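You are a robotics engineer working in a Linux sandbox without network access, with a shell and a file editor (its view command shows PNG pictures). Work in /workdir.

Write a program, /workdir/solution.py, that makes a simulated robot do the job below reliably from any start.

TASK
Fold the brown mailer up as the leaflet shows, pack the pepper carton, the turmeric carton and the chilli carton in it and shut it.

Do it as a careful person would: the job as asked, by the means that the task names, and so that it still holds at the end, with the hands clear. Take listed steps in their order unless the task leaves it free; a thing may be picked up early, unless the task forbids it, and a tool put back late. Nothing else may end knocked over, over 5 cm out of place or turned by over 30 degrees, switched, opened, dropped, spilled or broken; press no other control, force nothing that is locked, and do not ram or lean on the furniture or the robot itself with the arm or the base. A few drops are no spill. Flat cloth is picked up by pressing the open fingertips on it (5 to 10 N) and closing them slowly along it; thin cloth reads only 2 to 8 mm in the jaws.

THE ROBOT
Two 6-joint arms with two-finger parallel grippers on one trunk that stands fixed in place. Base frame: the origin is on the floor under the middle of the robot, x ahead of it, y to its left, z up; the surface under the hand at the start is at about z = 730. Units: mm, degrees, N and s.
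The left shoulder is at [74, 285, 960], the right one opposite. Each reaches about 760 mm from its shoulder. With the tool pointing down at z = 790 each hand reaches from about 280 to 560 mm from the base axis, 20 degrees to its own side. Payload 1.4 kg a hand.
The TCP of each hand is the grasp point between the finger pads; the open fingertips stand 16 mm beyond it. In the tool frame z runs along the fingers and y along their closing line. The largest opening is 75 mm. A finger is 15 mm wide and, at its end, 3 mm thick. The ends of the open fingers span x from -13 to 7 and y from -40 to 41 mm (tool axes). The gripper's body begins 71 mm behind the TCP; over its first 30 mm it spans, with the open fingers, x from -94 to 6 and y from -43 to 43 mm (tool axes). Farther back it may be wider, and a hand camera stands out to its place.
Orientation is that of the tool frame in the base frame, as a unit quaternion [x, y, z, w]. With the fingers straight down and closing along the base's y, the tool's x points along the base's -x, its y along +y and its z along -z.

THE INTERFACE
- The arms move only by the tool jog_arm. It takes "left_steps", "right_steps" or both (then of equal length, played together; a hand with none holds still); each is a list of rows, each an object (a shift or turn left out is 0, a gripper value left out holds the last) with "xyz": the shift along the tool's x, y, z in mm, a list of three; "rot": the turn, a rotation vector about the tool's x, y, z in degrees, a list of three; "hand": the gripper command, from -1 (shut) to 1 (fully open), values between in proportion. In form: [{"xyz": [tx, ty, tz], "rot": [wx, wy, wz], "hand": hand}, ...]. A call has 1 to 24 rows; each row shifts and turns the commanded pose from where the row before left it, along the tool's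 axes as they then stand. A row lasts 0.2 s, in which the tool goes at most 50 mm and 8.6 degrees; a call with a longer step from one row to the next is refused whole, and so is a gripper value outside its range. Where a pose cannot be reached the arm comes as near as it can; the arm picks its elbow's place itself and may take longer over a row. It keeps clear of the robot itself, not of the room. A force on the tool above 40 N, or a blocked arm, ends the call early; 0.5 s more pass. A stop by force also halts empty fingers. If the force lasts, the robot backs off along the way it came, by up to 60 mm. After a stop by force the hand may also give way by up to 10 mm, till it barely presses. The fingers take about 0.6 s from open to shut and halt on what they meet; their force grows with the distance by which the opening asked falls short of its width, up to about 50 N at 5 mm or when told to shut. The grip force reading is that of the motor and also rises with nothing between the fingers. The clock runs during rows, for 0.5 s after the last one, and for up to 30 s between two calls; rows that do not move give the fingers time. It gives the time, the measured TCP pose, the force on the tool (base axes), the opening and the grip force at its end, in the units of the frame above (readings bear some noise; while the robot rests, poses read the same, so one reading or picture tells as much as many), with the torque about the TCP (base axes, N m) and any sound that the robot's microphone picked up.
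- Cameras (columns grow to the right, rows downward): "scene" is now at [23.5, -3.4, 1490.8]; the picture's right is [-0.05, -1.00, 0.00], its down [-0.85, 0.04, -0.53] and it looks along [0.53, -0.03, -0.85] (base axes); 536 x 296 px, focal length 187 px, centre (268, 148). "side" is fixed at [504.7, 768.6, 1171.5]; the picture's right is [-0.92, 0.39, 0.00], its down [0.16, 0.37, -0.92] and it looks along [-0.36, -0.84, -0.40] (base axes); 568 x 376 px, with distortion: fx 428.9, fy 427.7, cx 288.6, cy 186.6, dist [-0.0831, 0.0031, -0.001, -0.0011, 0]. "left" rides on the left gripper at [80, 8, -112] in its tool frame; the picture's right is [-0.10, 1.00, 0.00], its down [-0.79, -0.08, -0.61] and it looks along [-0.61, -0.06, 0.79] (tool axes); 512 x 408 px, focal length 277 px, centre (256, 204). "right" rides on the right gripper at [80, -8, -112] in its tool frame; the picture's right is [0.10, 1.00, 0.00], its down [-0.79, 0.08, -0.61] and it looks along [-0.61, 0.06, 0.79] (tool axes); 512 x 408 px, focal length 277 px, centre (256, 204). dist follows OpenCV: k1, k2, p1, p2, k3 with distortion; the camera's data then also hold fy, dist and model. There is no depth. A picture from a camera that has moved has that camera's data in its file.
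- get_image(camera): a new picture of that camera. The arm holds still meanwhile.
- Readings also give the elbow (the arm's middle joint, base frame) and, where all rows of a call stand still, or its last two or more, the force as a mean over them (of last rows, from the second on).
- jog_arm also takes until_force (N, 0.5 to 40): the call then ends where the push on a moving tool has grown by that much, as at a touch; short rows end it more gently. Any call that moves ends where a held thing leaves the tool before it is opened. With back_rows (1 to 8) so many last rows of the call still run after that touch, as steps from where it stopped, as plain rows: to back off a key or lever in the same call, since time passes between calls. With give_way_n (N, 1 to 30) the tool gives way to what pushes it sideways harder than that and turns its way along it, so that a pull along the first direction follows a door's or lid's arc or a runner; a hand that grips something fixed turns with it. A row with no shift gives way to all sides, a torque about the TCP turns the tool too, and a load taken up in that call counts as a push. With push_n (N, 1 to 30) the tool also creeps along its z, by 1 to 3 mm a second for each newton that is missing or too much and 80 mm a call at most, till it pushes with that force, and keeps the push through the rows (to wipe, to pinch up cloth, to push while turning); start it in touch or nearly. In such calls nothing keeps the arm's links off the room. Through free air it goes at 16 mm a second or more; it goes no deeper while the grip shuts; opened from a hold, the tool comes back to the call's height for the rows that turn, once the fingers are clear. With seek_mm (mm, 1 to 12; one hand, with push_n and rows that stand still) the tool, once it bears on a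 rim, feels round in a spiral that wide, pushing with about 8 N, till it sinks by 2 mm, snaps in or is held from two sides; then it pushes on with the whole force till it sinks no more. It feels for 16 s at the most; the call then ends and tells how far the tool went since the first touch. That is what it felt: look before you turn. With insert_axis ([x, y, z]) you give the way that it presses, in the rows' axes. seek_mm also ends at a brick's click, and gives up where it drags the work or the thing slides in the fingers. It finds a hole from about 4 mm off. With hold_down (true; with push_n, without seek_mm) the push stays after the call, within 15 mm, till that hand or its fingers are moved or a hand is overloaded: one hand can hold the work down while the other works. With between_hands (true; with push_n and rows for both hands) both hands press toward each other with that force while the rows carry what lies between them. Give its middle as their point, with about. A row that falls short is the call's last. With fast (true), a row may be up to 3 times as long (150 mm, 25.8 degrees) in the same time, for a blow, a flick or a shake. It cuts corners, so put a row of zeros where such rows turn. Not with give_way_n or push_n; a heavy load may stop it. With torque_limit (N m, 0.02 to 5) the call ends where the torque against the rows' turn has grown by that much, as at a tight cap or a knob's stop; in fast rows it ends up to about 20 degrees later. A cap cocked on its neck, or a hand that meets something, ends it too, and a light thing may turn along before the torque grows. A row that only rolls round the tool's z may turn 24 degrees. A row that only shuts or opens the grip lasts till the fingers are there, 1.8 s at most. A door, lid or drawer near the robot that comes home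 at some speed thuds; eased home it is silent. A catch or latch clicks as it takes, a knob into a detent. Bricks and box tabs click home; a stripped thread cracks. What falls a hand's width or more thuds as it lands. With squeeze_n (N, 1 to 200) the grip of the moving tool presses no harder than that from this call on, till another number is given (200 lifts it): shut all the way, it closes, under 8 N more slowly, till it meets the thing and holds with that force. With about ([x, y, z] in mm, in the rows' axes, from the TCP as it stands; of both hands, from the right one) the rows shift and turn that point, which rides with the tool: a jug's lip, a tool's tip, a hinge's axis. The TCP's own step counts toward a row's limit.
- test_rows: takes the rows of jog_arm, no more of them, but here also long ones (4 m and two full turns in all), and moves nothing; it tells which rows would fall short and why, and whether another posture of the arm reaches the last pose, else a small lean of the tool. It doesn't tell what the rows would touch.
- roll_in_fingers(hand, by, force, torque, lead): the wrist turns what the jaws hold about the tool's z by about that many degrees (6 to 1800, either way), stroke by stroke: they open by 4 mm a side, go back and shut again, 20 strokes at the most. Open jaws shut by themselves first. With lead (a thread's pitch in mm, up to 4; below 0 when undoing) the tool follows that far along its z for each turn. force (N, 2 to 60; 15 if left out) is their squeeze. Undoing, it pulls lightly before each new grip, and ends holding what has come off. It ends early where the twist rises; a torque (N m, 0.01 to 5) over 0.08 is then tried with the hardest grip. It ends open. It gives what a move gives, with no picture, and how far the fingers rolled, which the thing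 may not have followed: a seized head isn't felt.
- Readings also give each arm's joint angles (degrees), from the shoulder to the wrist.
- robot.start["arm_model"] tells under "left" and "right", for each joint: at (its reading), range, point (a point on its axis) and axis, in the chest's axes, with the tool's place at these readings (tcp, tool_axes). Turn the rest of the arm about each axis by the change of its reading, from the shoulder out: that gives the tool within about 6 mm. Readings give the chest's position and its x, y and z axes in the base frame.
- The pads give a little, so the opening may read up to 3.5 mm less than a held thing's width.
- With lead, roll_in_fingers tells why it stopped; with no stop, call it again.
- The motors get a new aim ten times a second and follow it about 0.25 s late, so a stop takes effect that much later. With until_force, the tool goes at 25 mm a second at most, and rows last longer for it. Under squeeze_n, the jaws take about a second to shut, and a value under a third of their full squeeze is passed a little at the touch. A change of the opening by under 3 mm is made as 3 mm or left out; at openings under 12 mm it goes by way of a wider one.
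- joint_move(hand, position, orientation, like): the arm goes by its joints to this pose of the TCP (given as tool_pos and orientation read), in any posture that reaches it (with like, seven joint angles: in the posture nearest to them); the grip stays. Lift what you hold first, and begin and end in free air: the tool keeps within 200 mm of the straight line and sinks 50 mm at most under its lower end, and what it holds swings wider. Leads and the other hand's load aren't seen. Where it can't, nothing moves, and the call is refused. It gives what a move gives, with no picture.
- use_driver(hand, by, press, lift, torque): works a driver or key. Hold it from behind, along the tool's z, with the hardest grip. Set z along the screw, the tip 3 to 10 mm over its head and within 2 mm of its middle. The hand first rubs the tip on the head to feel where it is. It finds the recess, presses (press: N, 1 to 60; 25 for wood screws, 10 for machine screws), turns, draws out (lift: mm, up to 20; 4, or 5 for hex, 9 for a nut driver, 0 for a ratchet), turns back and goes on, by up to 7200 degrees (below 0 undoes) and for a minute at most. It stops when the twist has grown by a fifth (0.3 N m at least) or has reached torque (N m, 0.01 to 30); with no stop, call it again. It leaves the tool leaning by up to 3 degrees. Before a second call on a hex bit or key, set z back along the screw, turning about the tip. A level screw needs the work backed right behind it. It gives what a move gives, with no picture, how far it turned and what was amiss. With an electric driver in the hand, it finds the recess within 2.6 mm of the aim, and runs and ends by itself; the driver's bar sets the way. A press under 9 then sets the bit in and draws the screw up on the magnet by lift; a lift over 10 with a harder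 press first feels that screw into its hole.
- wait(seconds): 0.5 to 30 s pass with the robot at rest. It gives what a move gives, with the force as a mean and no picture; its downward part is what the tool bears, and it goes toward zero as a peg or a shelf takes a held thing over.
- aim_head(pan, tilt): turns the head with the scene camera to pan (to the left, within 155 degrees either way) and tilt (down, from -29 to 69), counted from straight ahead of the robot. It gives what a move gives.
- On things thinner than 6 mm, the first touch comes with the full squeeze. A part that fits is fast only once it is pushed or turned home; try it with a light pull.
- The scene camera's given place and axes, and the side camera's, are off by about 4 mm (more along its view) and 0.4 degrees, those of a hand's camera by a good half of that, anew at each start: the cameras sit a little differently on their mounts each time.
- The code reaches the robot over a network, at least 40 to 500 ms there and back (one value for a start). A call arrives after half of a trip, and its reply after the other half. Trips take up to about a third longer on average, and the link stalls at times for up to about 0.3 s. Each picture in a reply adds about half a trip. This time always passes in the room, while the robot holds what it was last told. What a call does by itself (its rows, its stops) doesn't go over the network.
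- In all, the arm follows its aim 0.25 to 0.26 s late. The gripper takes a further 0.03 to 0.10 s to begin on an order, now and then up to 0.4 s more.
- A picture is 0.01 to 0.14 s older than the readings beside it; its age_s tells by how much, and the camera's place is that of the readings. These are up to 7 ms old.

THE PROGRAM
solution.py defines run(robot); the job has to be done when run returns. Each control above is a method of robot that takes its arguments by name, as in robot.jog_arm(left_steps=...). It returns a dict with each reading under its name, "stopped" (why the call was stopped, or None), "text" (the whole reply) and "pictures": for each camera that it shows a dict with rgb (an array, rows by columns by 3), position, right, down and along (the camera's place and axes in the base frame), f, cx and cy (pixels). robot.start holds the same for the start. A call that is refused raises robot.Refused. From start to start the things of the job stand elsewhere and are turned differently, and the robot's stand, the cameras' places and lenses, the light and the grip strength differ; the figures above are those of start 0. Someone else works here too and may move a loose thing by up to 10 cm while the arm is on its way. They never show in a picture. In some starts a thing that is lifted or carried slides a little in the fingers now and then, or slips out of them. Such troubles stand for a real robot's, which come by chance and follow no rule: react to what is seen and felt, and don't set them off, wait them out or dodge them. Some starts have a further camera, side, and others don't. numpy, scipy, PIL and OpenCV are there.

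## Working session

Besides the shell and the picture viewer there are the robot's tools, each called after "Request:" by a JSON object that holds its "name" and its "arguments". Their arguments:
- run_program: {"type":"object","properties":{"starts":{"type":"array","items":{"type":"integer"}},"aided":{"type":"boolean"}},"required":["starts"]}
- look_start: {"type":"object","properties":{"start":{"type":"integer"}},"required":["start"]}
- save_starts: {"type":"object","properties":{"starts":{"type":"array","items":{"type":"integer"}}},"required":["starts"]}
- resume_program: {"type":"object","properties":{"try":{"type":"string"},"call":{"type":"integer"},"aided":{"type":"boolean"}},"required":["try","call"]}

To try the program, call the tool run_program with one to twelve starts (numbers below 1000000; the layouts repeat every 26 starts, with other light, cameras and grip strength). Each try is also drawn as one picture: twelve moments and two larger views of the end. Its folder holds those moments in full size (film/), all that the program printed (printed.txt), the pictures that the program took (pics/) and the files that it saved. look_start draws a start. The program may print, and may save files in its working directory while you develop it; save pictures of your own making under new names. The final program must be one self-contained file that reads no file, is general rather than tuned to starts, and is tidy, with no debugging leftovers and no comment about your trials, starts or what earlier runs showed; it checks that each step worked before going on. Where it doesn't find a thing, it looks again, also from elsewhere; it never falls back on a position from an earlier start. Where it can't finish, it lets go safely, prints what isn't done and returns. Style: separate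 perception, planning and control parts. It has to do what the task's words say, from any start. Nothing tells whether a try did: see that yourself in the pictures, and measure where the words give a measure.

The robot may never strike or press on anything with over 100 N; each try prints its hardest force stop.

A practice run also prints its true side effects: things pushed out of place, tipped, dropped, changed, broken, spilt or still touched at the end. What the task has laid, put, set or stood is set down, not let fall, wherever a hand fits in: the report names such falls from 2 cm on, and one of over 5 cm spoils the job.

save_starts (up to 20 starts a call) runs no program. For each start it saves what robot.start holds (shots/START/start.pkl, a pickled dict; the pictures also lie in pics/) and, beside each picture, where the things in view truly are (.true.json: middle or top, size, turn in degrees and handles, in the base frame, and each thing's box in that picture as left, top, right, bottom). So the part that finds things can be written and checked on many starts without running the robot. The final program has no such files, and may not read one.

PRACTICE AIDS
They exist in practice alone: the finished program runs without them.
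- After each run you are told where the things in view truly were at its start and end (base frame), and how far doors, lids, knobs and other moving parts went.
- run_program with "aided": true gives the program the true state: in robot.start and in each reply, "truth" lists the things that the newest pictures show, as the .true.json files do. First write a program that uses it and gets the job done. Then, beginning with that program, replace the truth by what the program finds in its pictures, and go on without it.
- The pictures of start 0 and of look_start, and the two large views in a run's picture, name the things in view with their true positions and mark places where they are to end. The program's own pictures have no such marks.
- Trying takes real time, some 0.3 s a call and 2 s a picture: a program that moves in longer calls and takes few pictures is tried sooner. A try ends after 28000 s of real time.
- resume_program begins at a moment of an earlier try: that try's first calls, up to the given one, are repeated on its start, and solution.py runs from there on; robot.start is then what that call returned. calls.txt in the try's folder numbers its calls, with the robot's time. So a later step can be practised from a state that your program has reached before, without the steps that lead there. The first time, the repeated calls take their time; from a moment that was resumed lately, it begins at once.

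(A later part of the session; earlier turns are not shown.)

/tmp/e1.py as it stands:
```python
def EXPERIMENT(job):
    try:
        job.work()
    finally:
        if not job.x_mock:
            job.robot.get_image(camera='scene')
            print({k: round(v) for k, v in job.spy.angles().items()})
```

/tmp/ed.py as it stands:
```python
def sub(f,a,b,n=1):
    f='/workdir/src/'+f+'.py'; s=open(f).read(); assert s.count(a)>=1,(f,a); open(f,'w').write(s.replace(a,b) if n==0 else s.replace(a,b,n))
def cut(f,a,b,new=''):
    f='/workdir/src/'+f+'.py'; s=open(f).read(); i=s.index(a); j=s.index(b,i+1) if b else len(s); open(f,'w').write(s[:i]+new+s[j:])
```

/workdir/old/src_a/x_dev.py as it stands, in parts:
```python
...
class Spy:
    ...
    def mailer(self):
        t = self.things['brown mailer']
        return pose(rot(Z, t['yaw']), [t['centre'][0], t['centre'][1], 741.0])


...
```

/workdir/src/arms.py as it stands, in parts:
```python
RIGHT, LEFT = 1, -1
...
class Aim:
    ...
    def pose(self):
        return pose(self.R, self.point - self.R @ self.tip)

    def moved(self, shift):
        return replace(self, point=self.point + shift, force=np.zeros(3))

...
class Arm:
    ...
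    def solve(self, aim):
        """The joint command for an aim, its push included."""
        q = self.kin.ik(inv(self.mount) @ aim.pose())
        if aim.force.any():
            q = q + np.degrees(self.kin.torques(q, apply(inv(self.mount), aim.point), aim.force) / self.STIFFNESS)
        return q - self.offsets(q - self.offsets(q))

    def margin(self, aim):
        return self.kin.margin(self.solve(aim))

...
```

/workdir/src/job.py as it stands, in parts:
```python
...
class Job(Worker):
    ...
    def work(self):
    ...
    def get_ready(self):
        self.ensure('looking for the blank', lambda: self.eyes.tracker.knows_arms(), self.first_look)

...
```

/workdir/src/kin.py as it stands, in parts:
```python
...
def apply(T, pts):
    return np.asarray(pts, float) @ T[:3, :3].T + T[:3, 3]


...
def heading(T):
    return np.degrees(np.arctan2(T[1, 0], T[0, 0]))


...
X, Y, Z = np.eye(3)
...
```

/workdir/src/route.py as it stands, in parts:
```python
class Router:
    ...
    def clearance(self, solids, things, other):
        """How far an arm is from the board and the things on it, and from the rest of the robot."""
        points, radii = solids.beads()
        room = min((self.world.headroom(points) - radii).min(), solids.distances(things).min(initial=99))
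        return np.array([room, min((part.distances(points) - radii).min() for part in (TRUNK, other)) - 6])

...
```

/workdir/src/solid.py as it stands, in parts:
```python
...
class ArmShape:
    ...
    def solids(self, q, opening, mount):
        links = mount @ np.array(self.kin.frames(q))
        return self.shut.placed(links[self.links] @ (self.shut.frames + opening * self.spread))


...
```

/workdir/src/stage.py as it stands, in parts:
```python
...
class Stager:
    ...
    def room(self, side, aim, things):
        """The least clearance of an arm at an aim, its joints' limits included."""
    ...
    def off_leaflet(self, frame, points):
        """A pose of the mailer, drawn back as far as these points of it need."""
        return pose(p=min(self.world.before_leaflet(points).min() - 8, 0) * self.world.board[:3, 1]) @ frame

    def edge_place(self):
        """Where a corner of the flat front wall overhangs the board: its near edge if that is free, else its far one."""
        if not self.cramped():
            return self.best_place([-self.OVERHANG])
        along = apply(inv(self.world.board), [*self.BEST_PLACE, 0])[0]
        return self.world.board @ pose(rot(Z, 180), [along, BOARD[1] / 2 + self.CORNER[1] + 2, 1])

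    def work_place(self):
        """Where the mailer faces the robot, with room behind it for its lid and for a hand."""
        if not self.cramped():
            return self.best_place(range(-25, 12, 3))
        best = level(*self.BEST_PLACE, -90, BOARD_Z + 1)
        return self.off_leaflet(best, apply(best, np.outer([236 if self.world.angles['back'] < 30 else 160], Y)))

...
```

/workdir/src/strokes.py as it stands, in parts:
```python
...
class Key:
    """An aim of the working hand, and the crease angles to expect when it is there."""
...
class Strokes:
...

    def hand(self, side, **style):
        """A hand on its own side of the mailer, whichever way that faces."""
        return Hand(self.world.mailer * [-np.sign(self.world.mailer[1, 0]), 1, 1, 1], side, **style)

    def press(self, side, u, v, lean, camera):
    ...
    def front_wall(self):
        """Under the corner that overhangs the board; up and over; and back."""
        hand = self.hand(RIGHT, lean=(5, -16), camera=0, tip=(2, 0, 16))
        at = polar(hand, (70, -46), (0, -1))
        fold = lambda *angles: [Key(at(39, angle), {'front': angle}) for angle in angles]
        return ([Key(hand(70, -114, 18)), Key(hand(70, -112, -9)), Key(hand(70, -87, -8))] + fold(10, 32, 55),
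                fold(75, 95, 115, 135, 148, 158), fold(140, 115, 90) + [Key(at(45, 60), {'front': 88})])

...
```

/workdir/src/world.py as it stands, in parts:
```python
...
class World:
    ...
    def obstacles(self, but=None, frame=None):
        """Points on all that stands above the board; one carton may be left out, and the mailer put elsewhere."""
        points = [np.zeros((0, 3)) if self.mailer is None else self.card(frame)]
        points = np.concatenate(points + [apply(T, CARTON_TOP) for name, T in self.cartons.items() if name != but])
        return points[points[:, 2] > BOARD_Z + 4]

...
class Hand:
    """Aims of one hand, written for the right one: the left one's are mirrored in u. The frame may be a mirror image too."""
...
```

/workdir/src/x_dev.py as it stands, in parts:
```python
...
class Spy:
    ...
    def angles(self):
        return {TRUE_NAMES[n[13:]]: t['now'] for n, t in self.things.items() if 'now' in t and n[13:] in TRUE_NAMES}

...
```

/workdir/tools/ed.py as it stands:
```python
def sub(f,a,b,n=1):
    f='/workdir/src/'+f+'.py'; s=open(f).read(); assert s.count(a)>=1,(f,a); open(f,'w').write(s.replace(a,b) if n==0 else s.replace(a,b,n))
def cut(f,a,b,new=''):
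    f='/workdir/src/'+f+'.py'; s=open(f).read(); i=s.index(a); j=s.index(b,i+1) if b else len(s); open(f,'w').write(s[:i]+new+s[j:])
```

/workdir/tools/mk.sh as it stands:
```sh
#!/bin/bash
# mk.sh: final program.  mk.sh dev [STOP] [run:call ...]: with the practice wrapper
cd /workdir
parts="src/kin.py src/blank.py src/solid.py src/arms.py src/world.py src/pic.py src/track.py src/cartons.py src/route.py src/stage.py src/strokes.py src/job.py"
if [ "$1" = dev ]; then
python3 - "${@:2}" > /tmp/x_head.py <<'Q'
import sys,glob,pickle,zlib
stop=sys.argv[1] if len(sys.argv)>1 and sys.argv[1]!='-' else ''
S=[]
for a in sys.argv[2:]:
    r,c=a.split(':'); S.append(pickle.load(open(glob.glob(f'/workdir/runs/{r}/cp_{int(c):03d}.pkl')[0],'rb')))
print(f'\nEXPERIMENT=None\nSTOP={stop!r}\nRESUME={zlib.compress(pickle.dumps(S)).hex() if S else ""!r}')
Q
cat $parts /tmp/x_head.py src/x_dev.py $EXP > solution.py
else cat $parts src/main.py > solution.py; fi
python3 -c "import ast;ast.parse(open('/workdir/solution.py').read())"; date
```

```bash
cd /workdir && cat src/track.py
```

```text
CREASES = [name for name in PANELS if name != 'base']
NUMBER = {name: k for k, name in enumerate(PANELS)}


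def lineage(name):
    return [] if name == 'base' else lineage(PANELS[name][0]) + [name]


class Edges:
    """Short straight pieces of the mailer's cut edges and creases, and of the board's rim."""
    SAMPLES = 8
    BOARD = len(PANELS)

    def __init__(self):
        rows = []
        for k, (parent, _, _, outline) in enumerate(PANELS.values()):
            for points in self.pieces(outline, 22):
                along = unit(points[-1] - points[0])
                beside = set(panel_at(points.mean(0) + np.outer([-1, 1], np.cross(along, Z))).tolist()) - {k}
                if beside <= {-1, NUMBER.get(parent)}:
                    rows.append((points, k, max(beside, default=-1)))
        corners = np.array([[1, 1, 0], [-1, 1, 0], [-1, -1, 0], [1, -1, 0]]) * [*BOARD / 2, 0]
        rows += [(points, self.BOARD, -1) for points in self.pieces(corners, 45)]
        self.points, self.panel, self.mate = map(np.array, zip(*rows))
        self.moved_by = np.array([[crease in lineage(name) for crease in CREASES] for name in [*PANELS, 'base']])[self.panel]

    def pieces(self, outline, longest):
        for a, b in zip(outline, np.roll(outline, -1, 0)):
            count = int(np.ceil(np.linalg.norm(b - a) / longest))
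            if np.linalg.norm(b - a) > 8:
                t = (np.arange(count * self.SAMPLES) + 0.5) / (count * self.SAMPLES)
                yield from (a + (b - a) * t[:, None]).reshape(count, -1, 3)


EDGES = Edges()


def covered(points, eye, frames, exempt=lambda panel: False):
    """Which points lie behind a panel of the mailer."""
    hidden = np.zeros(points.shape[:-1], bool)
    way = np.linalg.norm(points - eye, axis=-1)
    for k, T in enumerate(frames):
        p, e = (points - T[:3, 3]) @ T[:3, :3], (eye - T[:3, 3]) @ T[:3, :3]
        t = p[..., 2] / (p[..., 2] - e[2] + 1e-9)
        hidden |= (t * way > 1.5) & (t < 1) & (panel_at(p + t[..., None] * (e - p)) == k) & np.logical_not(exempt(k))
    return hidden


class Sighting:
    """The pieces of edge that a picture should show, and how strongly it shows an edge at each offset across them."""
    PAD = 9

    def __init__(self, picture, mailer, board, angles, reach, wanted=True):
        self.picture, eye = picture, picture.camera[:3, 3]
        self.frames = np.array([mailer @ F for F in panel_frames(angles).values()] + [board])
        self.reach, index = reach, np.flatnonzero(np.broadcast_to(wanted, len(EDGES.panel)))
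        frames, flat = self.frames[EDGES.panel[index]], EDGES.points[index].copy()
        local_eye = np.einsum('nji,nj->ni', frames[:, :3, :3], eye - frames[:, :3, 3])
        on_board, crease = EDGES.panel[index] == EDGES.BOARD, EDGES.mate[index] >= 0
        side_seen = ((local_eye - flat[:, 0]) * np.cross(flat[:, -1] - flat[:, 0], Z)).sum(1) > 0
        flat[..., 2] = np.select([crease, on_board & side_seen], [0.8 * np.sign(local_eye[:, 2]), -BOARD_THICKNESS])[:, None]
        points = flat @ frames[:, :3, :3].transpose(0, 2, 1) + frames[:, None, :3, 3]
        pixels, depth = picture.project(points)
        own = lambda k: ((EDGES.panel[index] == k) | (EDGES.mate[index] == k))[:, None]
        shown = (picture.sample(picture.free, pixels) > 0.99) & (depth > 30) & ~covered(points, eye, self.frames[:-1], own)
        run = pixels[:, -1] - pixels[:, 0]
        length = np.linalg.norm(run, axis=1)
        keep = (shown.sum(1) >= 5) & (length > 2.5) & (depth.min(1) > 30)
        self.index, self.points, self.on_board = index[keep], points[keep].mean(1), on_board[keep]
        if not keep.any():
            return
        self.pixels, shown, frames = pixels[keep].mean(1), shown[keep], frames[keep]
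        self.normals = run[keep] @ [[0, 1], [-1, 0]] / length[keep, None]
        local = apply(inv(picture.camera), self.points)
        slant = (self.normals * local[:, :2]).sum(1) / local[:, 2]
        self.gradient = np.column_stack([self.normals, -slant]) * picture.f / local[:, 2:] @ picture.camera[:3, :3].T
        fold = np.array([0.0] + [angles[name] for name in CREASES] + [0.0])[EDGES.panel[self.index]]
        self.band = crease[keep] & (np.abs(fold) < 25) & (local_eye[keep, 2] > 0)
        in_plane = np.linalg.norm(np.cross(self.gradient, frames[:, :3, 2]), axis=1)
        self.step = np.where(self.band, np.clip(in_plane, 0.6, 2.5), 1.0)
        self.weight = np.minimum(1, length[keep] * shown.mean(1) / 10) * np.where(self.on_board, 0.5, 1)
        offsets = np.arange(-reach - self.PAD, reach + self.PAD + 1)[:, None, None] * (self.step[:, None] * self.normals)
        grid = pixels[keep][:, None] + offsets.transpose(1, 0, 2)[:, :, None]
        free = picture.sample(picture.free, grid) * shown[:, None]
        profile = (picture.sample(picture.tones, grid) * free[..., None]).sum(2) / (free.sum(2)[..., None] + 1e-6)
        self.table = self.respond(profile, free.sum(2) > 3.5)

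    def respond(self, profile, known):
        """Cut edges and folds show as a step or a thin dark line, flat creases as a dark band."""
        span = lambda data, a, b: sum(np.roll(data, -t, 1) for t in range(a, b + 1)) / (b - a + 1)
        light = profile[..., 0]
        step = (span(profile, 1, 2) - span(profile, -2, -1)) / STEP_SCALE
        line = (np.minimum(span(light, 2, 3), span(light, -3, -2)) - light) / LINE_SCALE
        band = ((span(light, 4, 6) + span(light, -6, -4)) / 2 - span(light, -1, 1)
                - 0.3 * np.abs(span(light, 4, 6) - span(light, -6, -4))) / BAND_SCALE
        power = np.where(self.band[:, None], np.maximum(band, 0) ** 2, (step ** 2).sum(2) + np.maximum(line, 0) ** 2)
        strength = np.log1p(power) * (np.where(self.band[:, None], span(known * 1.0, -6, 6), span(known * 1.0, -3, 3)) > 0.99)
        return np.tanh(np.maximum(strength - span(strength, -5, 5), 0) / PEAK_SCALE)[:, self.PAD:-self.PAD]

    def peaks(self):
        """The offset (pixels) and strength of the likeliest edge across each piece."""
        ticks = np.arange(-self.reach, self.reach + 1)
        best = (self.table * np.exp(-0.5 * (ticks / self.reach) ** 2)).argmax(1)
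        near = self.table ** 2 * (np.abs(ticks - ticks[best, None]) <= 2)
        return (near @ ticks) / (near.sum(1) + 1e-9) * self.step, self.table[np.arange(len(best)), best]

    def support(self):
        """How well each piece is borne out close to its expected place."""
        return self.table[:, self.reach - 1:self.reach + 2].max(1)


LINE_SCALE, BAND_SCALE, PEAK_SCALE = 0.025, 0.02, 0.8


def twists(T):
    """Columns of (turn, shift) for a degree about, and a millimetre along, each axis of a frame."""
    turns = T[:3, :3] * np.pi / 180
    return np.block([[turns, np.zeros((3, 3))], [np.cross(T[:3, 3], turns.T).T, T[:3, :3]]])


def hinge_twist(T, point, axis):
    turn = T[:3, :3] @ axis * np.pi / 180
    return np.r_[turn, np.cross(apply(T, point), turn)]


def joined(sightings, part):
    """One array for the pieces of all pictures."""
    return np.concatenate([part(seen) for seen in sightings] or [[]])


class Tracker:
    """Keeps the mailer's pose, its fold angles and the arms' calibration in step with the pictures (a Kalman filter).

    The state ends with what holds for one look only: how the mailer rocks, and how each hand wobbles."""
    MAILER, BOARD, FOLDS = slice(0, 3), slice(3, 6), slice(6, 22)
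    ARM, KEPT, ROCK = {RIGHT: slice(22, 46), LEFT: slice(46, 70)}, slice(0, 70), slice(70, 73)
    LEVEL, UPRIGHT = [3, 4, 2], [0, 1, 5]
    ARM_SPREAD = [0.7] * 3 + [7, 7, 3] + [1.2, 1.5, 1.5, 2.2, 2.2, 2.5] + [0.5, 1.2, 1.2, 1.2, 1.2, 0.7] + [0.3] * 3 + [1.5, 1.5, 2.5]
    ROCK_SPREAD, WOBBLE_SPREAD = [0.7, 0.7, 0.7], [0.25] * 3 + [0.8] * 3
    FINGERTIPS = np.array([[6.3, -39.5, 16.0], [6.3, 39.5, 16.0]])
    UNSURE, BORNE_OUT, WELL_BORNE_OUT = 3.0, 0.6, 0.76

    def __init__(self, arms, world):
        self.arms, self.world = arms, world
        self.cov = np.diag(np.r_[[5, 5, 1.5], [6, 6, 0.7], [0.3] * 16, self.ARM_SPREAD * 2] ** 2)
        self.random = np.random.default_rng(0)
        self.pictures, self.fits = [], dict.fromkeys(arms, 0)

    def loosened(self, cov, shift, turn, folds):
        more = np.zeros(len(cov))
        more[self.MAILER] = np.square([shift, shift, turn])
        more[self.FOLDS] = np.maximum(np.square([folds.get(name, 0.0) for name in CREASES]) - np.diag(cov)[self.FOLDS], 0)
        return cov + np.diag(more)

    def loosen(self, shift=0.0, turn=0.0, **folds):
        """The mailer may have moved, and these creases turned, by about so much."""
        self.cov = self.loosened(self.cov, shift, turn, folds)

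    def settle(self, **folds):
        """These creases are known to be at these angles."""
        self.world.angles.update(folds)
        rows = [self.FOLDS.start + CREASES.index(name) for name in folds]
        self.cov[rows] = self.cov[:, rows] = 0
        self.cov[rows, rows] = 1

    def doubts(self, cov):
        return dict(zip(CREASES, np.sqrt(np.diag(cov)[self.FOLDS])))

    def knows_arms(self, closely=False):
        """Whether both arms have been seen in a first few postures, or in many."""
        return min(self.fits.values()) >= (8 if closely else 2)

    def wobble(self, picture):
        first = self.ROCK.stop + 6 * self.pictures.index(picture)
        return slice(first, first + 6)

    def gather(self):
        w, x = self.world, np.zeros(self.ROCK.stop + 6 * len(self.pictures))
        x[self.MAILER], x[self.BOARD] = ([*T[:2, 3], heading(T)] for T in (w.mailer, w.board))
        x[self.FOLDS] = [w.angles[name] for name in CREASES]
        for side, arm in self.arms.items():
            x[self.ARM[side]] = arm.errors
        return x

    def adopt(self, x):
        w = self.world
        w.mailer, w.board = level(*x[self.MAILER], BOARD_Z + 1), level(*x[self.BOARD], BOARD_Z)
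        w.angles.update(zip(CREASES, x[self.FOLDS]))
        for side, arm in self.arms.items():
            arm.recalibrate(x[self.ARM[side]].copy())
        self.place_cameras(x)

    def place_cameras(self, x):
        for side, arm in self.arms.items():
            arm.set_errors(x[self.ARM[side]])
        for picture in self.pictures:
            if picture.arm:
                picture.follow_arm(x[self.wobble(picture)])

    def sight(self, x, reach, wanted=True):
        """The edges as they would lie in the pictures if the state were x."""
        self.place_cameras(x)
        mailer = level(*x[self.MAILER], BOARD_Z + 1) @ nudge(np.zeros(3), np.insert(x[self.ROCK], [2, 2, 2], 0))
        model = mailer, level(*x[self.BOARD], BOARD_Z), dict(zip(CREASES, x[self.FOLDS]))
        return [seen for picture in self.pictures if len((seen := Sighting(picture, *model, reach, wanted)).index)]

    def slopes(self, seen):
        """By how many pixels each piece moves across itself for each part of the state."""
        lever, picture = np.column_stack([np.cross(seen.points, seen.gradient), seen.gradient]), seen.picture
        J, on_mailer = np.zeros((len(lever), self.ROCK.stop + 6 * len(self.pictures))), ~seen.on_board[:, None]
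        mailer, board = (twists(pose(np.eye(3), T[:3, 3])) for T in seen.frames[[0, -1]])
        J[:, self.MAILER] = lever @ mailer[:, self.LEVEL] * on_mailer
        J[:, self.ROCK] = lever @ twists(seen.frames[0])[:, self.UPRIGHT] * on_mailer
        J[:, self.BOARD] = lever @ board[:, self.LEVEL] * ~on_mailer
        hinges = [hinge_twist(seen.frames[NUMBER[name]], *PANELS[name][1:3]) for name in CREASES]
        J[:, self.FOLDS] = lever @ np.transpose(hinges) * EDGES.moved_by[seen.index]
        if arm := picture.arm:
            q = picture.joints
            links = arm.mount @ np.array(arm.kin.frames(q + arm.offsets(q)))
            joints = np.transpose([hinge_twist(*joint) for joint in zip(links, arm.kin.points, arm.kin.axes)])
            parts = [twists(pose(np.eye(3), arm.kin.base)), joints, joints * arm.swing(q), twists(picture.camera)]
            J[:, self.ARM[arm.side]] = -lever @ np.hstack(parts)
            J[:, self.wobble(picture)] = -lever @ twists(picture.tool)
        return J

    def search(self, x, cov, wanted):
        """The likeliest state over a wide range, found by drawing ever closer samples."""
        J = joined(self.sight(x, 2, wanted), lambda seen: self.slopes(seen) / seen.step[:, None])
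        if len(J) < 8:
            return x
        spread = np.sqrt(np.percentile(((J @ cov) * J).sum(1), 80))
        reach = int(np.clip(3 * spread, 6, 70))
        sightings = self.sight(x, reach, wanted)
        table, weight = joined(sightings, lambda seen: seen.table), joined(sightings, lambda seen: seen.weight)
        values, vectors = np.linalg.eigh(cov)
        root = vectors * np.sqrt(np.maximum(values, 0))
        _, sizes, modes = np.linalg.svd(J @ root, full_matrices=False)
        basis = root @ modes[sizes >= min(0.3 * np.sqrt(len(J)), sizes[0])].T
        moves, rows, ticks = np.float32(J @ basis), np.arange(len(J)), np.arange(-reach, reach + 1)

        def scores(z, width):
            soft = (table[:, :, None] * np.exp(-0.5 * ((ticks[:, None] - ticks) / width) ** 2, dtype=np.float32)).max(1)
            soft = np.pad((soft - soft.mean(1, keepdims=True) * (reach > 12)) * weight[:, None], ((0, 0), (1, 1)))
            cells = np.clip(np.float32(z) @ moves.T + reach + 1.5, 0, len(ticks) + 1).astype(np.int32)
            return soft[rows, cells].sum(1) - 0.25 * (z ** 2).sum(1)

        z, width = self.random.normal(size=(6000, basis.shape[1])) * 1.2, max(spread / 4, 1.5)
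        whitening = 1 / np.sqrt((moves ** 2).mean(0))
        for _ in range(9):
            best = z[np.argsort(scores(z, width))[-40:]]
            z = np.repeat(best, 40, 0)
            z += self.random.normal(size=z.shape) * np.minimum(0.7 * width * whitening, 0.6) * (np.arange(len(z)) % 40 > 0)[:, None]
            width = max(0.72 * width, 1.2)
        return x + basis @ best[-1]

    def scan(self, x, crease, unsure):
        """The angle at which the panels on a crease are borne out best: it may have been missed, but hardly folded much further."""
        k = self.FOLDS.start + CREASES.index(crease)
        others = [n for n, name in enumerate(CREASES) if name in unsure and crease in lineage(name)[:-1]]
        wanted = EDGES.moved_by[:, CREASES.index(crease)] & ~(EDGES.moved_by[:, others].any(1) & (EDGES.mate != NUMBER[crease]))
        wanted &= (EDGES.panel != NUMBER[crease]) | (EDGES.mate < 0)

        def score(angle):
            sightings = self.sight(np.r_[x[:k], angle, x[k + 1:]], 2, wanted)
            surprise = min(0.25 * ((angle - x[k]) / unsure[crease]) ** 2, 2.0)
            return joined(sightings, lambda seen: (seen.support() - 0.3) * seen.weight).sum() - surprise

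        return max([x[k], *np.arange(-46, min(x[k] + 34, 136), 2.0)], key=score)

    def hunt(self, pictures):
        """Places (x, y, yaw) far around the last one at which the mailer's edges lie best on like edges of the pictures."""
        world, yaws = self.world, np.arange(-52, 53, 4.0)
        shifts = np.mgrid[-138:139:6, -138:139:6, :1].reshape(3, -1).T
        scores = np.zeros((len(yaws), len(shifts)))
        for picture in pictures:
            maps = picture.edge_maps()
            for row, yaw in zip(scores, yaws):
                seen = Sighting(picture, world.mailer @ pose(rot(Z, yaw)), world.board, world.angles, 1, EDGES.panel < EDGES.BOARD)
                if len(seen.index):
                    pixels = np.clip(picture.project(seen.points + shifts[:, None])[0] + 0.5, 0, np.array(maps.shape[1::-1]) - 1).astype(int)
                    ways = np.rint(np.arctan2(*seen.normals.T[::-1]) / np.pi * maps.shape[2]).astype(int) % maps.shape[2]
                    row += maps[pixels[..., 1], pixels[..., 0], ways] @ seen.weight
        for _ in range(3):
            k, n = np.unravel_index(scores.argmax(), scores.shape)
            yield [*(world.mailer[:3, 3] + shifts[n])[:2], heading(world.mailer) + yaws[k]]
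            scores[np.ix_(np.abs(yaws - yaws[k]) < 10, np.linalg.norm(shifts - shifts[n], axis=1) < 20)] = -np.inf

    def fingertips(self, picture):
        """Rows of (slopes, miss in pixels) that tie the camera's seat to the open fingertips in its picture."""
        rows, seat = [], slice(self.ARM[picture.arm.side].stop - 6, self.ARM[picture.arm.side].stop)
        for tip in apply(picture.tool, self.FINGERTIPS):
            pixel, _ = picture.project(tip)
            grid = pixel + np.dstack(np.meshgrid(np.arange(-12, 12, 0.25), np.arange(-12, 16, 0.25)))
            light = np.exp(picture.sample(picture.tones, grid)[..., 0])
            dark, bright = np.percentile(light[-16:], 20), np.percentile(light[:12], 5)
            finger = light < (dark + bright) / 2
            top = finger.any(1).argmax()
            cap = grid[top:top + 8][finger[top:top + 8]]
            if bright > 2 * dark and finger[top:].any(1).all() and 12 < top < 84 and np.ptp(cap[:, 0]) < 9:
                miss = np.array([cap[:, 0].mean(), cap[0, 1]]) - pixel
                J = np.zeros((2, self.ROCK.stop + 6 * len(self.pictures)))
                moved = [picture.camera @ inv(nudge(np.zeros(3), change)) @ inv(picture.camera) for change in np.eye(6)]
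                J[:, seat] = np.transpose([picture.project(apply(T, tip))[0] - pixel for T in moved])
                if miss @ np.linalg.solve(J[:, seat] @ self.cov[seat, seat] @ J[:, seat].T + np.eye(2), miss) < 14:
                    rows += zip(J, miss)
        return rows

    def refine(self, prior, x, cov, wanted=True):
        """The state and its covariance after pulling each piece to the edge next to it."""
        after = cov
        for reach in (4, 3, 3):
            sightings = self.sight(x, reach, wanted)
            if not sightings:
                break
            miss, strength = joined(sightings, lambda seen: np.transpose(seen.peaks())).T
            noise = 1.0 + (0.8 * joined(sightings, lambda seen: np.linalg.norm(seen.gradient, axis=1))) ** 2
            weight = joined(sightings, lambda seen: seen.weight) * np.maximum(strength - 0.15, 0) / (noise + miss ** 2)
            J = joined(sightings, self.slopes)
            for picture in self.pictures:
                for row, off in self.fingertips(picture) if picture.arm and picture.opening > 73 else ():
                    J, miss, weight = np.vstack([J, row]), np.r_[miss, off], np.r_[weight, 0.5]
            after = np.linalg.solve(np.eye(len(x)) + cov @ (J.T * weight) @ J, cov)
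            x = prior + after @ (J.T * weight) @ (miss + J @ (x - prior))
        return x, (after + after.T) / 2

    def fit(self, start, doubt):
        """The share of the mailer's edges that the pictures bear out, the state and its covariance, from a first guess."""
        cov = np.diag(np.r_[np.zeros(self.KEPT.stop), self.ROCK_SPREAD, self.WOBBLE_SPREAD * len(self.pictures)] ** 2)
        cov[self.KEPT, self.KEPT] = doubt
        unsure = {name: spread for name, spread in self.doubts(doubt).items() if spread > self.UNSURE}
        loose = EDGES.moved_by[:, [CREASES.index(name) for name in unsure]].sum(1)
        sure = loose <= (np.isin(EDGES.panel, [NUMBER[name] for name in unsure]) & (EDGES.mate >= 0))
        prior, x = start.copy(), self.search(start, cov, sure)
        if unsure:
            x, _ = self.refine(prior, x, cov, sure)
        for crease in unsure:
            k = self.FOLDS.start + CREASES.index(crease)
            prior[k] = x[k] = self.scan(x, crease, unsure)
        x, cov = self.refine(prior, x, cov)
        self.sightings = self.sight(x, 2)
        weight = joined(self.sightings, lambda seen: seen.weight * ~seen.on_board)
        return joined(self.sightings, Sighting.support) @ weight / (weight.sum() + 3), x, cov[self.KEPT, self.KEPT]

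    def update(self, pictures, far=False, or_else=None):
        """Fits the model to pictures, near the last pose or far around it, and keeps a fit that they bear out.

        Other fold angles may be given, which are tried too."""
        self.pictures = pictures
        before = self.gather()
        starts = [np.r_[place, before[self.MAILER.stop:]] for place in self.hunt(pictures)] if far else [before]
        if or_else:
            folds = list({**self.world.angles, **or_else}.values())
            starts += [np.r_[x[:self.FOLDS.start], folds, x[self.FOLDS.stop:]] for x in starts]
        self.share, x, cov = max((self.fit(start, self.cov) for start in starts), key=lambda fit: fit[0])
        if 0.4 < self.share < self.WELL_BORNE_OUT and self.world.angles['front'] > 30:
            refolded = self.fit(x, self.loosened(cov, 1, 0.5, dict.fromkeys(self.world.loose_flaps(), 9)))
            if refolded[0] > self.share + 0.04:
                self.share, x, cov = refolded
        self.place_cameras(before)
        if self.share < self.BORNE_OUT:
            return False
        for side, arm in self.arms.items():
            self.fits[side] += any(picture.arm is arm for picture in pictures)
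        self.cov = cov
        self.adopt(x)
        return True
```

```bash
cd /workdir && cat > /tmp/e2.py <<'Q'
def EXPERIMENT(job):
    job.get_ready()
    st=job.stager; w=job.world
    for dy in (0,-40):
        w.mailer=pose(p=[0,dy,0])@st.edge_place()
        print('mailer',w.mailer[:3,3],heading(w.mailer))
        for camera in (0,180,-90,90):
          for lu in (-20,-5,5,20,35):
            out=[]
            for lv in (-16,-10,-5,0,5,10,15):
                hand=job.strokes.hand(RIGHT,lean=(lu,lv),camera=camera,tip=(2,0,16))
                aims=[hand(70,-108,18),hand(70,-106,-9),hand(70,-87,-8),hand(70,-70,33),hand(70,-10,15)]
                out.append(f"{min(job.arms[RIGHT].margin(a) for a in aims):4.0f}/{min(st.room(RIGHT,a,np.zeros((0,3))) for a in aims[:1]):3.0f}")
            print(camera,lu,' '.join(out))
Q
EXP=/tmp/e2.py tools/mk.sh dev && START=0 python3 tools/mock.py
```

```text
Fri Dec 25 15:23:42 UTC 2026
######## start 0
mailer [400.   4. 741.] 90.0
0 -20  -69/-103  -53/-80  -42/-63  -33/-49  -23/-35  -14/-21   10/ 15
0 -5  -46/-69  -33/-49  -22/-34  -12/-18   16/ 24   31/ 29   41/ 32
0 5  -34/-52  -21/-32  -10/-15   20/ 23   34/ 27   43/ 31   51/ 34
0 20  -19/-29    8/ -4   28/ 12   39/ 20   49/ 25   44/ 29   39/ 32
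0 35    2/-32   28/ -9   40/  8   46/ 15   40/ 22   34/ 26   29/ 29
180 -20  -48/-72  -31/-47  -17/-25  -10/ -5  -11/ -5  -11/ -6  -12/ -6
180 -5  -25/-37  -10/-14   -1/  6   -2/  5   -3/  4   -4/  4   -5/  3
180 5  -14/-21    4/-13    3/  4    2/ 10    1/  9   -0/  8   -1/  7
180 20   10/-43   10/-23    8/ -6    7/  5    5/ 12    4/ 13    3/ 11
180 35   18/-56   15/-37   12/-21   10/-11    8/ -5    6/  0    4/  6
-90 -20  -39/-59  -26/-39  -25/-37  -24/-36  -23/-35  -23/-34  -22/-33
-90 -5  -34/-50  -32/-48  -31/-46  -30/-45  -29/-44  -29/-43  -28/-42
-90 5  -38/-56  -36/-54  -35/-52  -33/-50  -32/-49  -32/-47  -31/-46
-90 20  -43/-65  -41/-61  -39/-59  -38/-56  -36/-54  -35/-52  -34/-51
-90 35  -49/-73  -45/-68  -43/-64  -41/-61  -38/-58  -36/-55  -35/-52
90 -20  -77/-115  -61/-92  -50/-75  -40/-60  -30/-44  -19/-29   -9/-13
90 -5  -56/-83  -43/-65  -32/-49  -21/-32  -10/-16   20/ -5   35/  2
90 5  -46/-69  -33/-50  -22/-33  -11/-16   20/-14   35/ -5   46/  2
90 20  -34/-52  -21/-31   -9/-40   24/-32   38/-22   49/-12   44/ -3
90 35  -26/-38  -11/-17   21/-51   36/-42   47/-33   43/-23   37/-14
mailer [400. -36. 741.] 90.0
0 -20  -56/-83  -40/-60  -28/-43  -19/-28   -9/-13   20/ 18   30/ 22
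0 -5  -35/-53  -22/-32  -11/-16   17/ 19   29/ 25   39/ 29   48/ 32
0 5  -25/-37  -11/-17   17/ 10   29/ 23   39/ 27   48/ 31   44/ 34
0 20  -12/-19   18/ -7   30/ 12   41/ 20   45/ 25   39/ 29   33/ 32
0 35   10/-35   28/-12   39/  6   43/ 15   37/ 22   31/ 26   25/ 29
180 -20  -37/-56  -20/-30   -4/  1   -5/  2   -6/  1   -6/  1   -7/  1
180 -5  -17/-26    5/-11    4/  6    3/ 12    2/ 11    1/ 11    1/ 10
180 5   -3/-35    9/-15    8/  2    7/ 17    6/ 16    5/ 15    5/ 15
180 20   11/-44   16/-25   14/ -8   13/  5   12/ 12   10/ 18    9/ 19
180 35   17/-58   22/-40   20/-24   18/-11   16/ -5   14/  0   12/  6
-90 -20  -30/-46  -29/-44  -28/-43  -28/-42  -27/-41  -27/-40  -27/-40
-90 -5  -37/-56  -36/-54  -35/-53  -34/-51  -34/-50  -33/-50  -33/-49
-90 5  -42/-63  -40/-60  -39/-59  -38/-57  -37/-56  -36/-54  -36/-53
-90 20  -48/-72  -46/-69  -44/-67  -43/-64  -41/-62  -40/-60  -39/-58
-90 35  -55/-82  -52/-77  -49/-74  -47/-70  -45/-67  -42/-64  -41/-61
90 -20  -65/-98  -50/-74  -38/-58  -28/-42  -17/-26    5/-12   26/ -3
90 -5  -47/-70  -34/-51  -23/-34  -12/-17   19/-14   33/ -5   43/  2
90 5  -39/-58  -25/-38  -14/-21   15/-25   32/-14   42/ -5   48/  2
90 20  -29/-44  -15/-23   13/-42   31/-32   43/-22   46/-12   40/ -3
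90 35  -23/-35   -9/-68   25/-51   39/-42   48/-33   41/-23   35/-14
ALL DONE 16.19999999999999
cpu 1
```

```bash
cd /workdir/tools && python3 - <<'Q'
from ed import *
sub('strokes','''    def hand(self, side, **style):
        """A hand on its own side of the mailer, whichever way that faces."""
        return Hand(self.world.mailer * [-np.sign(self.world.mailer[1, 0]), 1, 1, 1], side, **style)
''','''    def faces_away(self):
        return self.world.mailer[1, 0] > 0

    def hand(self, side, **style):
        """A hand on its own side of the mailer, whichever way that faces."""
        return Hand(self.world.mailer * [-1 if self.faces_away() else 1, 1, 1, 1], side, **style)
''')
sub('strokes','''        hand = self.hand(RIGHT, lean=(5, -16), camera=0, tip=(2, 0, 16))
''','''        lean, outside = ((20, -5), -107) if self.faces_away() else ((5, -16), -113)
        hand = self.hand(RIGHT, lean=lean, camera=0, tip=(2, 0, 16))
''')
sub('strokes','''[Key(hand(70, -114, 18)), Key(hand(70, -112, -9)),''','''[Key(hand(70, outside - 1, 18)), Key(hand(70, outside + 1, -9)),''')
Q
cd /workdir && EXP=/tmp/e1.py tools/mk.sh dev && ALL=1 START=0 python3 tools/mock.py 2>&1 | cut -c1-190 | head -90
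```

```text
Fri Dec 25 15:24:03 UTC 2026
######## start 0
== looking for the blank
== folding the front wall up
== clearing the board
  26s clear_way/pull_carton  l[pepper:f1:3] 
  28s clear_way/pull_carton  l[pepper:f0:3] 
== laying the blank straight
== laying the blank straight
== laying the blank straight
== laying the blank straight
 129s work/fold_front.0    !!rfloor=-3
 130s work/fold_front.2  r[front:f0:1] 
 130s work/fold_front.3  r[front:f0:1] 
 131s work/fold_front.4  r[front:f0:2 fearL:f1:4] 
 132s work/fold_front.0  r[front:f0:-2 fearL:f1:4] 
 132s work/fold_front.1  r[front:f0:-2 fearL:f1:3] 
 133s work/fold_front.2  r[front:f0:2 fearL:f1:4] 
 133s work/fold_front.3  r[front:f0:1] 
 133s work/fold_front.4  r[front:f0:1] 
 134s work/fold_front.5  r[front:f0:1] 
 135s work/fold_front.0  r[front:f0:1] 
 135s work/fold_front.1  r[front:f0:2 fearL:f1:4] 
 135s work/fold_front.2  r[front:f0:-1 fearL:f1:3] 
== lifting the lid
== laying the blank straight
== laying the blank straight
 164s lay_blank/drag  r[front:f3:1 fearL:f3:-6] 
 165s lay_blank/drag  r[front:f3:-2 fearL:f3:-4] 
== laying the blank straight
== laying the blank straight
 192s lay_blank/drag  r[front:f2:-2] 
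 193s lay_blank/drag  r[front:f2:-1] 
 194s lay_blank/drag  r[front:f1:-1] 
 203s lift_lid/pinch_wall  l[front:f2:-2] 
 205s lift_lid/pinch_wall  l[front:f2:-2] 
 206s go_to_view/reach  l[front:f2:-0] 
 209s go_to_view/reach  l[front:f2:-0] 
 212s lift_lid/reach  l[front:f2:-0] 
 215s work/lift_lid   l[front:f1:-0] 
 223s press/reach       !!lm=2j3
 224s lift_lid/press  l[fearL:f4:3]   !!lm=2j3 lplat=6
 227s work/lift_lid.0  r[lid:f1:2 wingR:f4:-4]   !!lm=2j3 lplat=6
 228s work/lift_lid.1  r[lid:f2:-0 wingR:f4:-4]   !!lm=2j3 lplat=6
 228s work/lift_lid.2  r[lid:f2:-1 wingR:f2:-4]   !!lm=2j3 lplat=6
 229s work/lift_lid.3  r[lid:f2:-0 tuck:f4:4 wingR:f3:-1]   !!lm=2j3 lplat=6
 229s work/lift_lid.4  r[lid:f2:-3 wingR:f4:-3]   !!lm=2j3 lplat=6
 229s work/lift_lid.5  r[lid:f1:-2 wingR:f2:-0]   !!lm=2j3 lplat=6
 230s work/lift_lid.6  r[lid:f1:-0 wingR:f2:0]   !!lm=2j3 lplat=6
 230s work/lift_lid.7  r[lid:f1:-0 wingR:f2:0] l[wingL:body:-3]   !!lm=2j3 lplat=6
 231s work/lift_lid.8  r[lid:f3:-6 wingR:f4:-3]   !!lm=2j3 lplat=6
 231s work/lift_lid.9  r[lid:f2:-3 wingR:f4:-6]   !!lm=2j3 lplat=6
 232s work/lift_lid.10  r[lid:f4:2 wingR:f5:3]   !!lm=2j3 lplat=6
 235s withdraw/shift    !!lm=2j3
 238s go_to_view/reach    !!lm=4j3
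== folding the back wall up
 243s pinch_wall/reach    !!lm=3j3 lplat=7
 246s hold_wall/pinch_wall  l[front:f0:2]   !!lm=2j3 lplat=7
 250s square_up/hold_wall  l[front:f2:-5 fearL:f3:-3] 
 252s go_to_view/reach  l[front:f2:-5 fearL:f3:-3] 
 254s go_to_view/reach  l[front:f2:-5 fearL:f3:-3] 
 265s press/reach       !!rfloor=-35
 269s work/fold_back.0  r[lid:f4:2 wingR:f5:2]   !!rfloor=-32
 270s work/fold_back.1  r[lid:f2:-3 wingR:f4:-4]   !!rfloor=-4
 270s work/fold_back.2  r[lid:f1:-2 wingR:f2:-1] 
 271s work/fold_back.3  r[lid:f1:0 wingR:f2:-0] 
 271s work/fold_back.4  r[lid:f1:-0 wingR:f2:2] 
 273s work/fold_back.0  r[back:f0:-0 lid:f0:-1] 
 273s work/fold_back.1  r[back:f0:-1 lid:f0:-1] 
 273s work/fold_back.2  r[back:f0:-2 lid:f0:-2] 
 280s work/fold_back.0  r[back:f0:-1 lid:f0:-1] 
 281s work/fold_back.1  r[back:f0:-1 lid:f0:-0 wingR:f2:5] 
 281s work/fold_back.2  r[back:f0:1 lid:f0:1 wingR:f1:4] 
 281s work/fold_back.3    !!rfloor=-4
 282s work/fold_back.4    !!rfloor=-17
== folding the ears in
 297s fold_ear/hold_wall  r[front:f2:-5 fearR:f3:-3] 
 299s go_to_view/reach  r[front:f2:-5 fearR:f3:-3] 
 301s go_to_view/reach  r[front:f2:-5 fearR:f3:-3] 
 307s fold_ear/reach  r[front:f2:-5 fearR:f3:-3] 
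 308s fold_ears/fold_ear.0  r[front:f2:-5 fearR:f3:-3] 
 309s fold_ears/fold_ear.1  r[front:f2:-5 fearR:f3:-3] l[bearL:f1:-2] 
 309s fold_ears/fold_ear.2  r[front:f2:-5 fearR:f3:-3] l[bearL:f0:-0] 
 310s fold_ears/fold_ear.3  r[front:f2:-5 fearR:f3:-3] l[bearL:f0:2] 
 311s fold_ears/fold_ear.4  r[front:f2:-5 fearR:f3:-3] l[bearL:f0:2] 
 311s fold_ears/fold_ear.5  r[front:f2:-5 fearR:f3:-3] l[back:f1:2 bearL:f0:-1] 
 312s fold_ears/fold_ear.0  r[front:f2:-5 fearR:f3:-3] l[bearL:f0:2] 
 313s fold_ears/fold_ear.1  r[front:f2:-5 fearR:f3:-3]   !!lm=2j3
 317s go_to_view/reach  r[front:f2:-5 fearR:f3:-3]   !!lm=2j3
 319s go_to_view/reach  r[front:f2:-5 fearR:f3:-3] 
== folding the ears in
```

```bash
cd /workdir/tools && python3 - <<'Q'
from ed import *
sub('stage','''        return self.off_leaflet(best, apply(best, np.outer([236 if self.world.angles['back'] < 30 else 160], Y)))''',
'''        behind = 236 if self.world.angles['back'] < 30 else 205 if self.world.angles['back'] < 70 else 165
        return self.off_leaflet(best, apply(best, behind * Y[None]))''')
Q
cd /workdir && EXP=/tmp/e1.py tools/mk.sh dev && START=0 python3 tools/mock.py 2>&1 | cut -c1-190 | head -90;  START=1,13 python3 tools/mock.py 2>&1 | cut -c1-190 | head -60
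```

```text
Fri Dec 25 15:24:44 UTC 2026
######## start 0
 129s work/fold_front.0    !!rfloor=-3
 223s press/reach       !!lm=2j3
 224s lift_lid/press    !!lm=2j3 lplat=6
 235s withdraw/shift    !!lm=2j3
 238s go_to_view/reach    !!lm=4j3
 246s fold_back/press    !!lm=2j3
 263s withdraw/shift    !!lm=3j3
    TROUBLE no free way (14 mm short)
While folding the ears in: no free way (14 mm short).
    TROUBLE no free way (14 mm short)
While folding the ears in: no free way (14 mm short).
    TROUBLE no free way (14 mm short)
While folding the ears in: no free way (14 mm short).
    TROUBLE no free way (14 mm short)
While folding the ears in: no free way (14 mm short).
    TROUBLE no free way (14 mm short)
While folding the ears in: no free way (14 mm short).
    TROUBLE no free way (14 mm short)
While folding the ears in: no free way (14 mm short).
CRASH ensure:1880 < ensure:2468 < fold_ears:2034 < work:1896 < EXPERIMENT:2497 < run:2487 Failure('folding the ears in')
cpu 32
######## start 1
 196s fold_ears/fold_ear.1    !!lm=4j3
 199s go_to_view/reach    !!lm=2j3
 243s fold_ears/fold_ear.1    !!rm=4j3
 247s go_to_view/reach    !!rm=2j3
ALL DONE 552.1999999999916
cpu 16
######## start 13
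 229s fold_ears/fold_ear.1    !!lm=2j3
 277s fold_ears/fold_ear.1    !!rm=2j3
 282s go_to_view/reach    !!rm=3j3
ALL DONE 591.3999999999963
cpu 19
```

```bash
cd /workdir && cat > /tmp/e2.py <<'Q'
def EXPERIMENT(job):
    st=job.stager; w=job.world
    way=job.router.way
    def way2(side,goal,other):
        r=way(side,goal,other)
        if r[1]>0:
            arm,mate=job.arms[side],job.arms[-side]
            g=lambda a: job.router.clearance(arm.solids(arm.solve(a),a.opening),w.obstacles(),mate.solids(mate.solve(other),other.opening))
            print('short',side,round(r[1]),arm.aim.point,goal.point,g(arm.aim.moved(0)),g(goal),w.mailer[:2,3],[f.name for f in traceback.extract_stack()][-6:-3])
        return r
    job.router.way=way2
    job.work()
Q
EXP=/tmp/e2.py tools/mk.sh dev && START=0 python3 tools/mock.py 2>&1 | cut -c1-220 | head -24
```

```text
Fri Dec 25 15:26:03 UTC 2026
######## start 0
 129s work/fold_front.0    !!rfloor=-3
short 1 18 [ 348.8 -118.   740. ] [350.9 -57.6 763. ] [96.1 32.1] [ 23.  -10.7] [308.8 -56. ] ['action2', '<lambda>', 'drag']
 223s press/reach       !!lm=2j3
 224s lift_lid/press    !!lm=2j3 lplat=6
 235s withdraw/shift    !!lm=2j3
 238s go_to_view/reach    !!lm=4j3
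 246s fold_back/press    !!lm=2j3
 263s withdraw/shift    !!lm=3j3
short 1 14 [315. -36. 785.] [212.2 -83.3 815.8] [61.2 26.1] [20.3 -7.2] [269.6   4. ] ['fold_ear', 'hold_wall', 'pinch_wall']
short 1 14 [315. -36. 785.] [212.2 -83.3 815.8] [61.2 65.2] [20.3 -7.2] [269.6   4. ] ['fold_ear', 'hold_wall', 'pinch_wall']
short 1 14 [ 315. -186.  870.] [212.2 -83.3 815.8] [37.8 83.7] [20.3 -7.2] [269.6   4. ] ['fold_ear', 'hold_wall', 'pinch_wall']
short 1 14 [ 315. -186.  870.] [212.2 -83.3 815.8] [37.8 83.7] [20.3 -7.2] [269.6   4. ] ['fold_ear', 'hold_wall', 'pinch_wall']
    TROUBLE no free way (14 mm short)
While folding the ears in: no free way (14 mm short).
short 1 14 [315. -36. 785.] [212.2 -83.3 815.8] [61.2 26.1] [20.3 -7.2] [269.6   4. ] ['fold_ear', 'hold_wall', 'pinch_wall']
short 1 14 [315. -36. 785.] [212.2 -83.3 815.8] [61.2 65.2] [20.3 -7.2] [269.6   4. ] ['fold_ear', 'hold_wall', 'pinch_wall']
short 1 14 [ 315. -186.  870.] [212.2 -83.3 815.8] [37.8 83.7] [20.3 -7.2] [269.6   4. ] ['fold_ear', 'hold_wall', 'pinch_wall']
short 1 14 [ 315. -186.  870.] [212.2 -83.3 815.8] [37.8 83.7] [20.3 -7.2] [269.6   4. ] ['fold_ear', 'hold_wall', 'pinch_wall']
    TROUBLE no free way (14 mm short)
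While folding the ears in: no free way (14 mm short).
short 1 14 [315. -36. 785.] [212.2 -83.3 815.8] [61.2 26.1] [20.3 -7.2] [269.6   4. ] ['fold_ear', 'hold_wall', 'pinch_wall']
short 1 14 [315. -36. 785.] [212.2 -83.3 815.8] [61.2 65.2] [20.3 -7.2] [269.6   4. ] ['fold_ear', 'hold_wall', 'pinch_wall']
short 1 14 [ 315. -186.  870.] [212.2 -83.3 815.8] [37.8 83.7] [20.3 -7.2] [269.6   4. ] ['fold_ear', 'hold_wall', 'pinch_wall']
```

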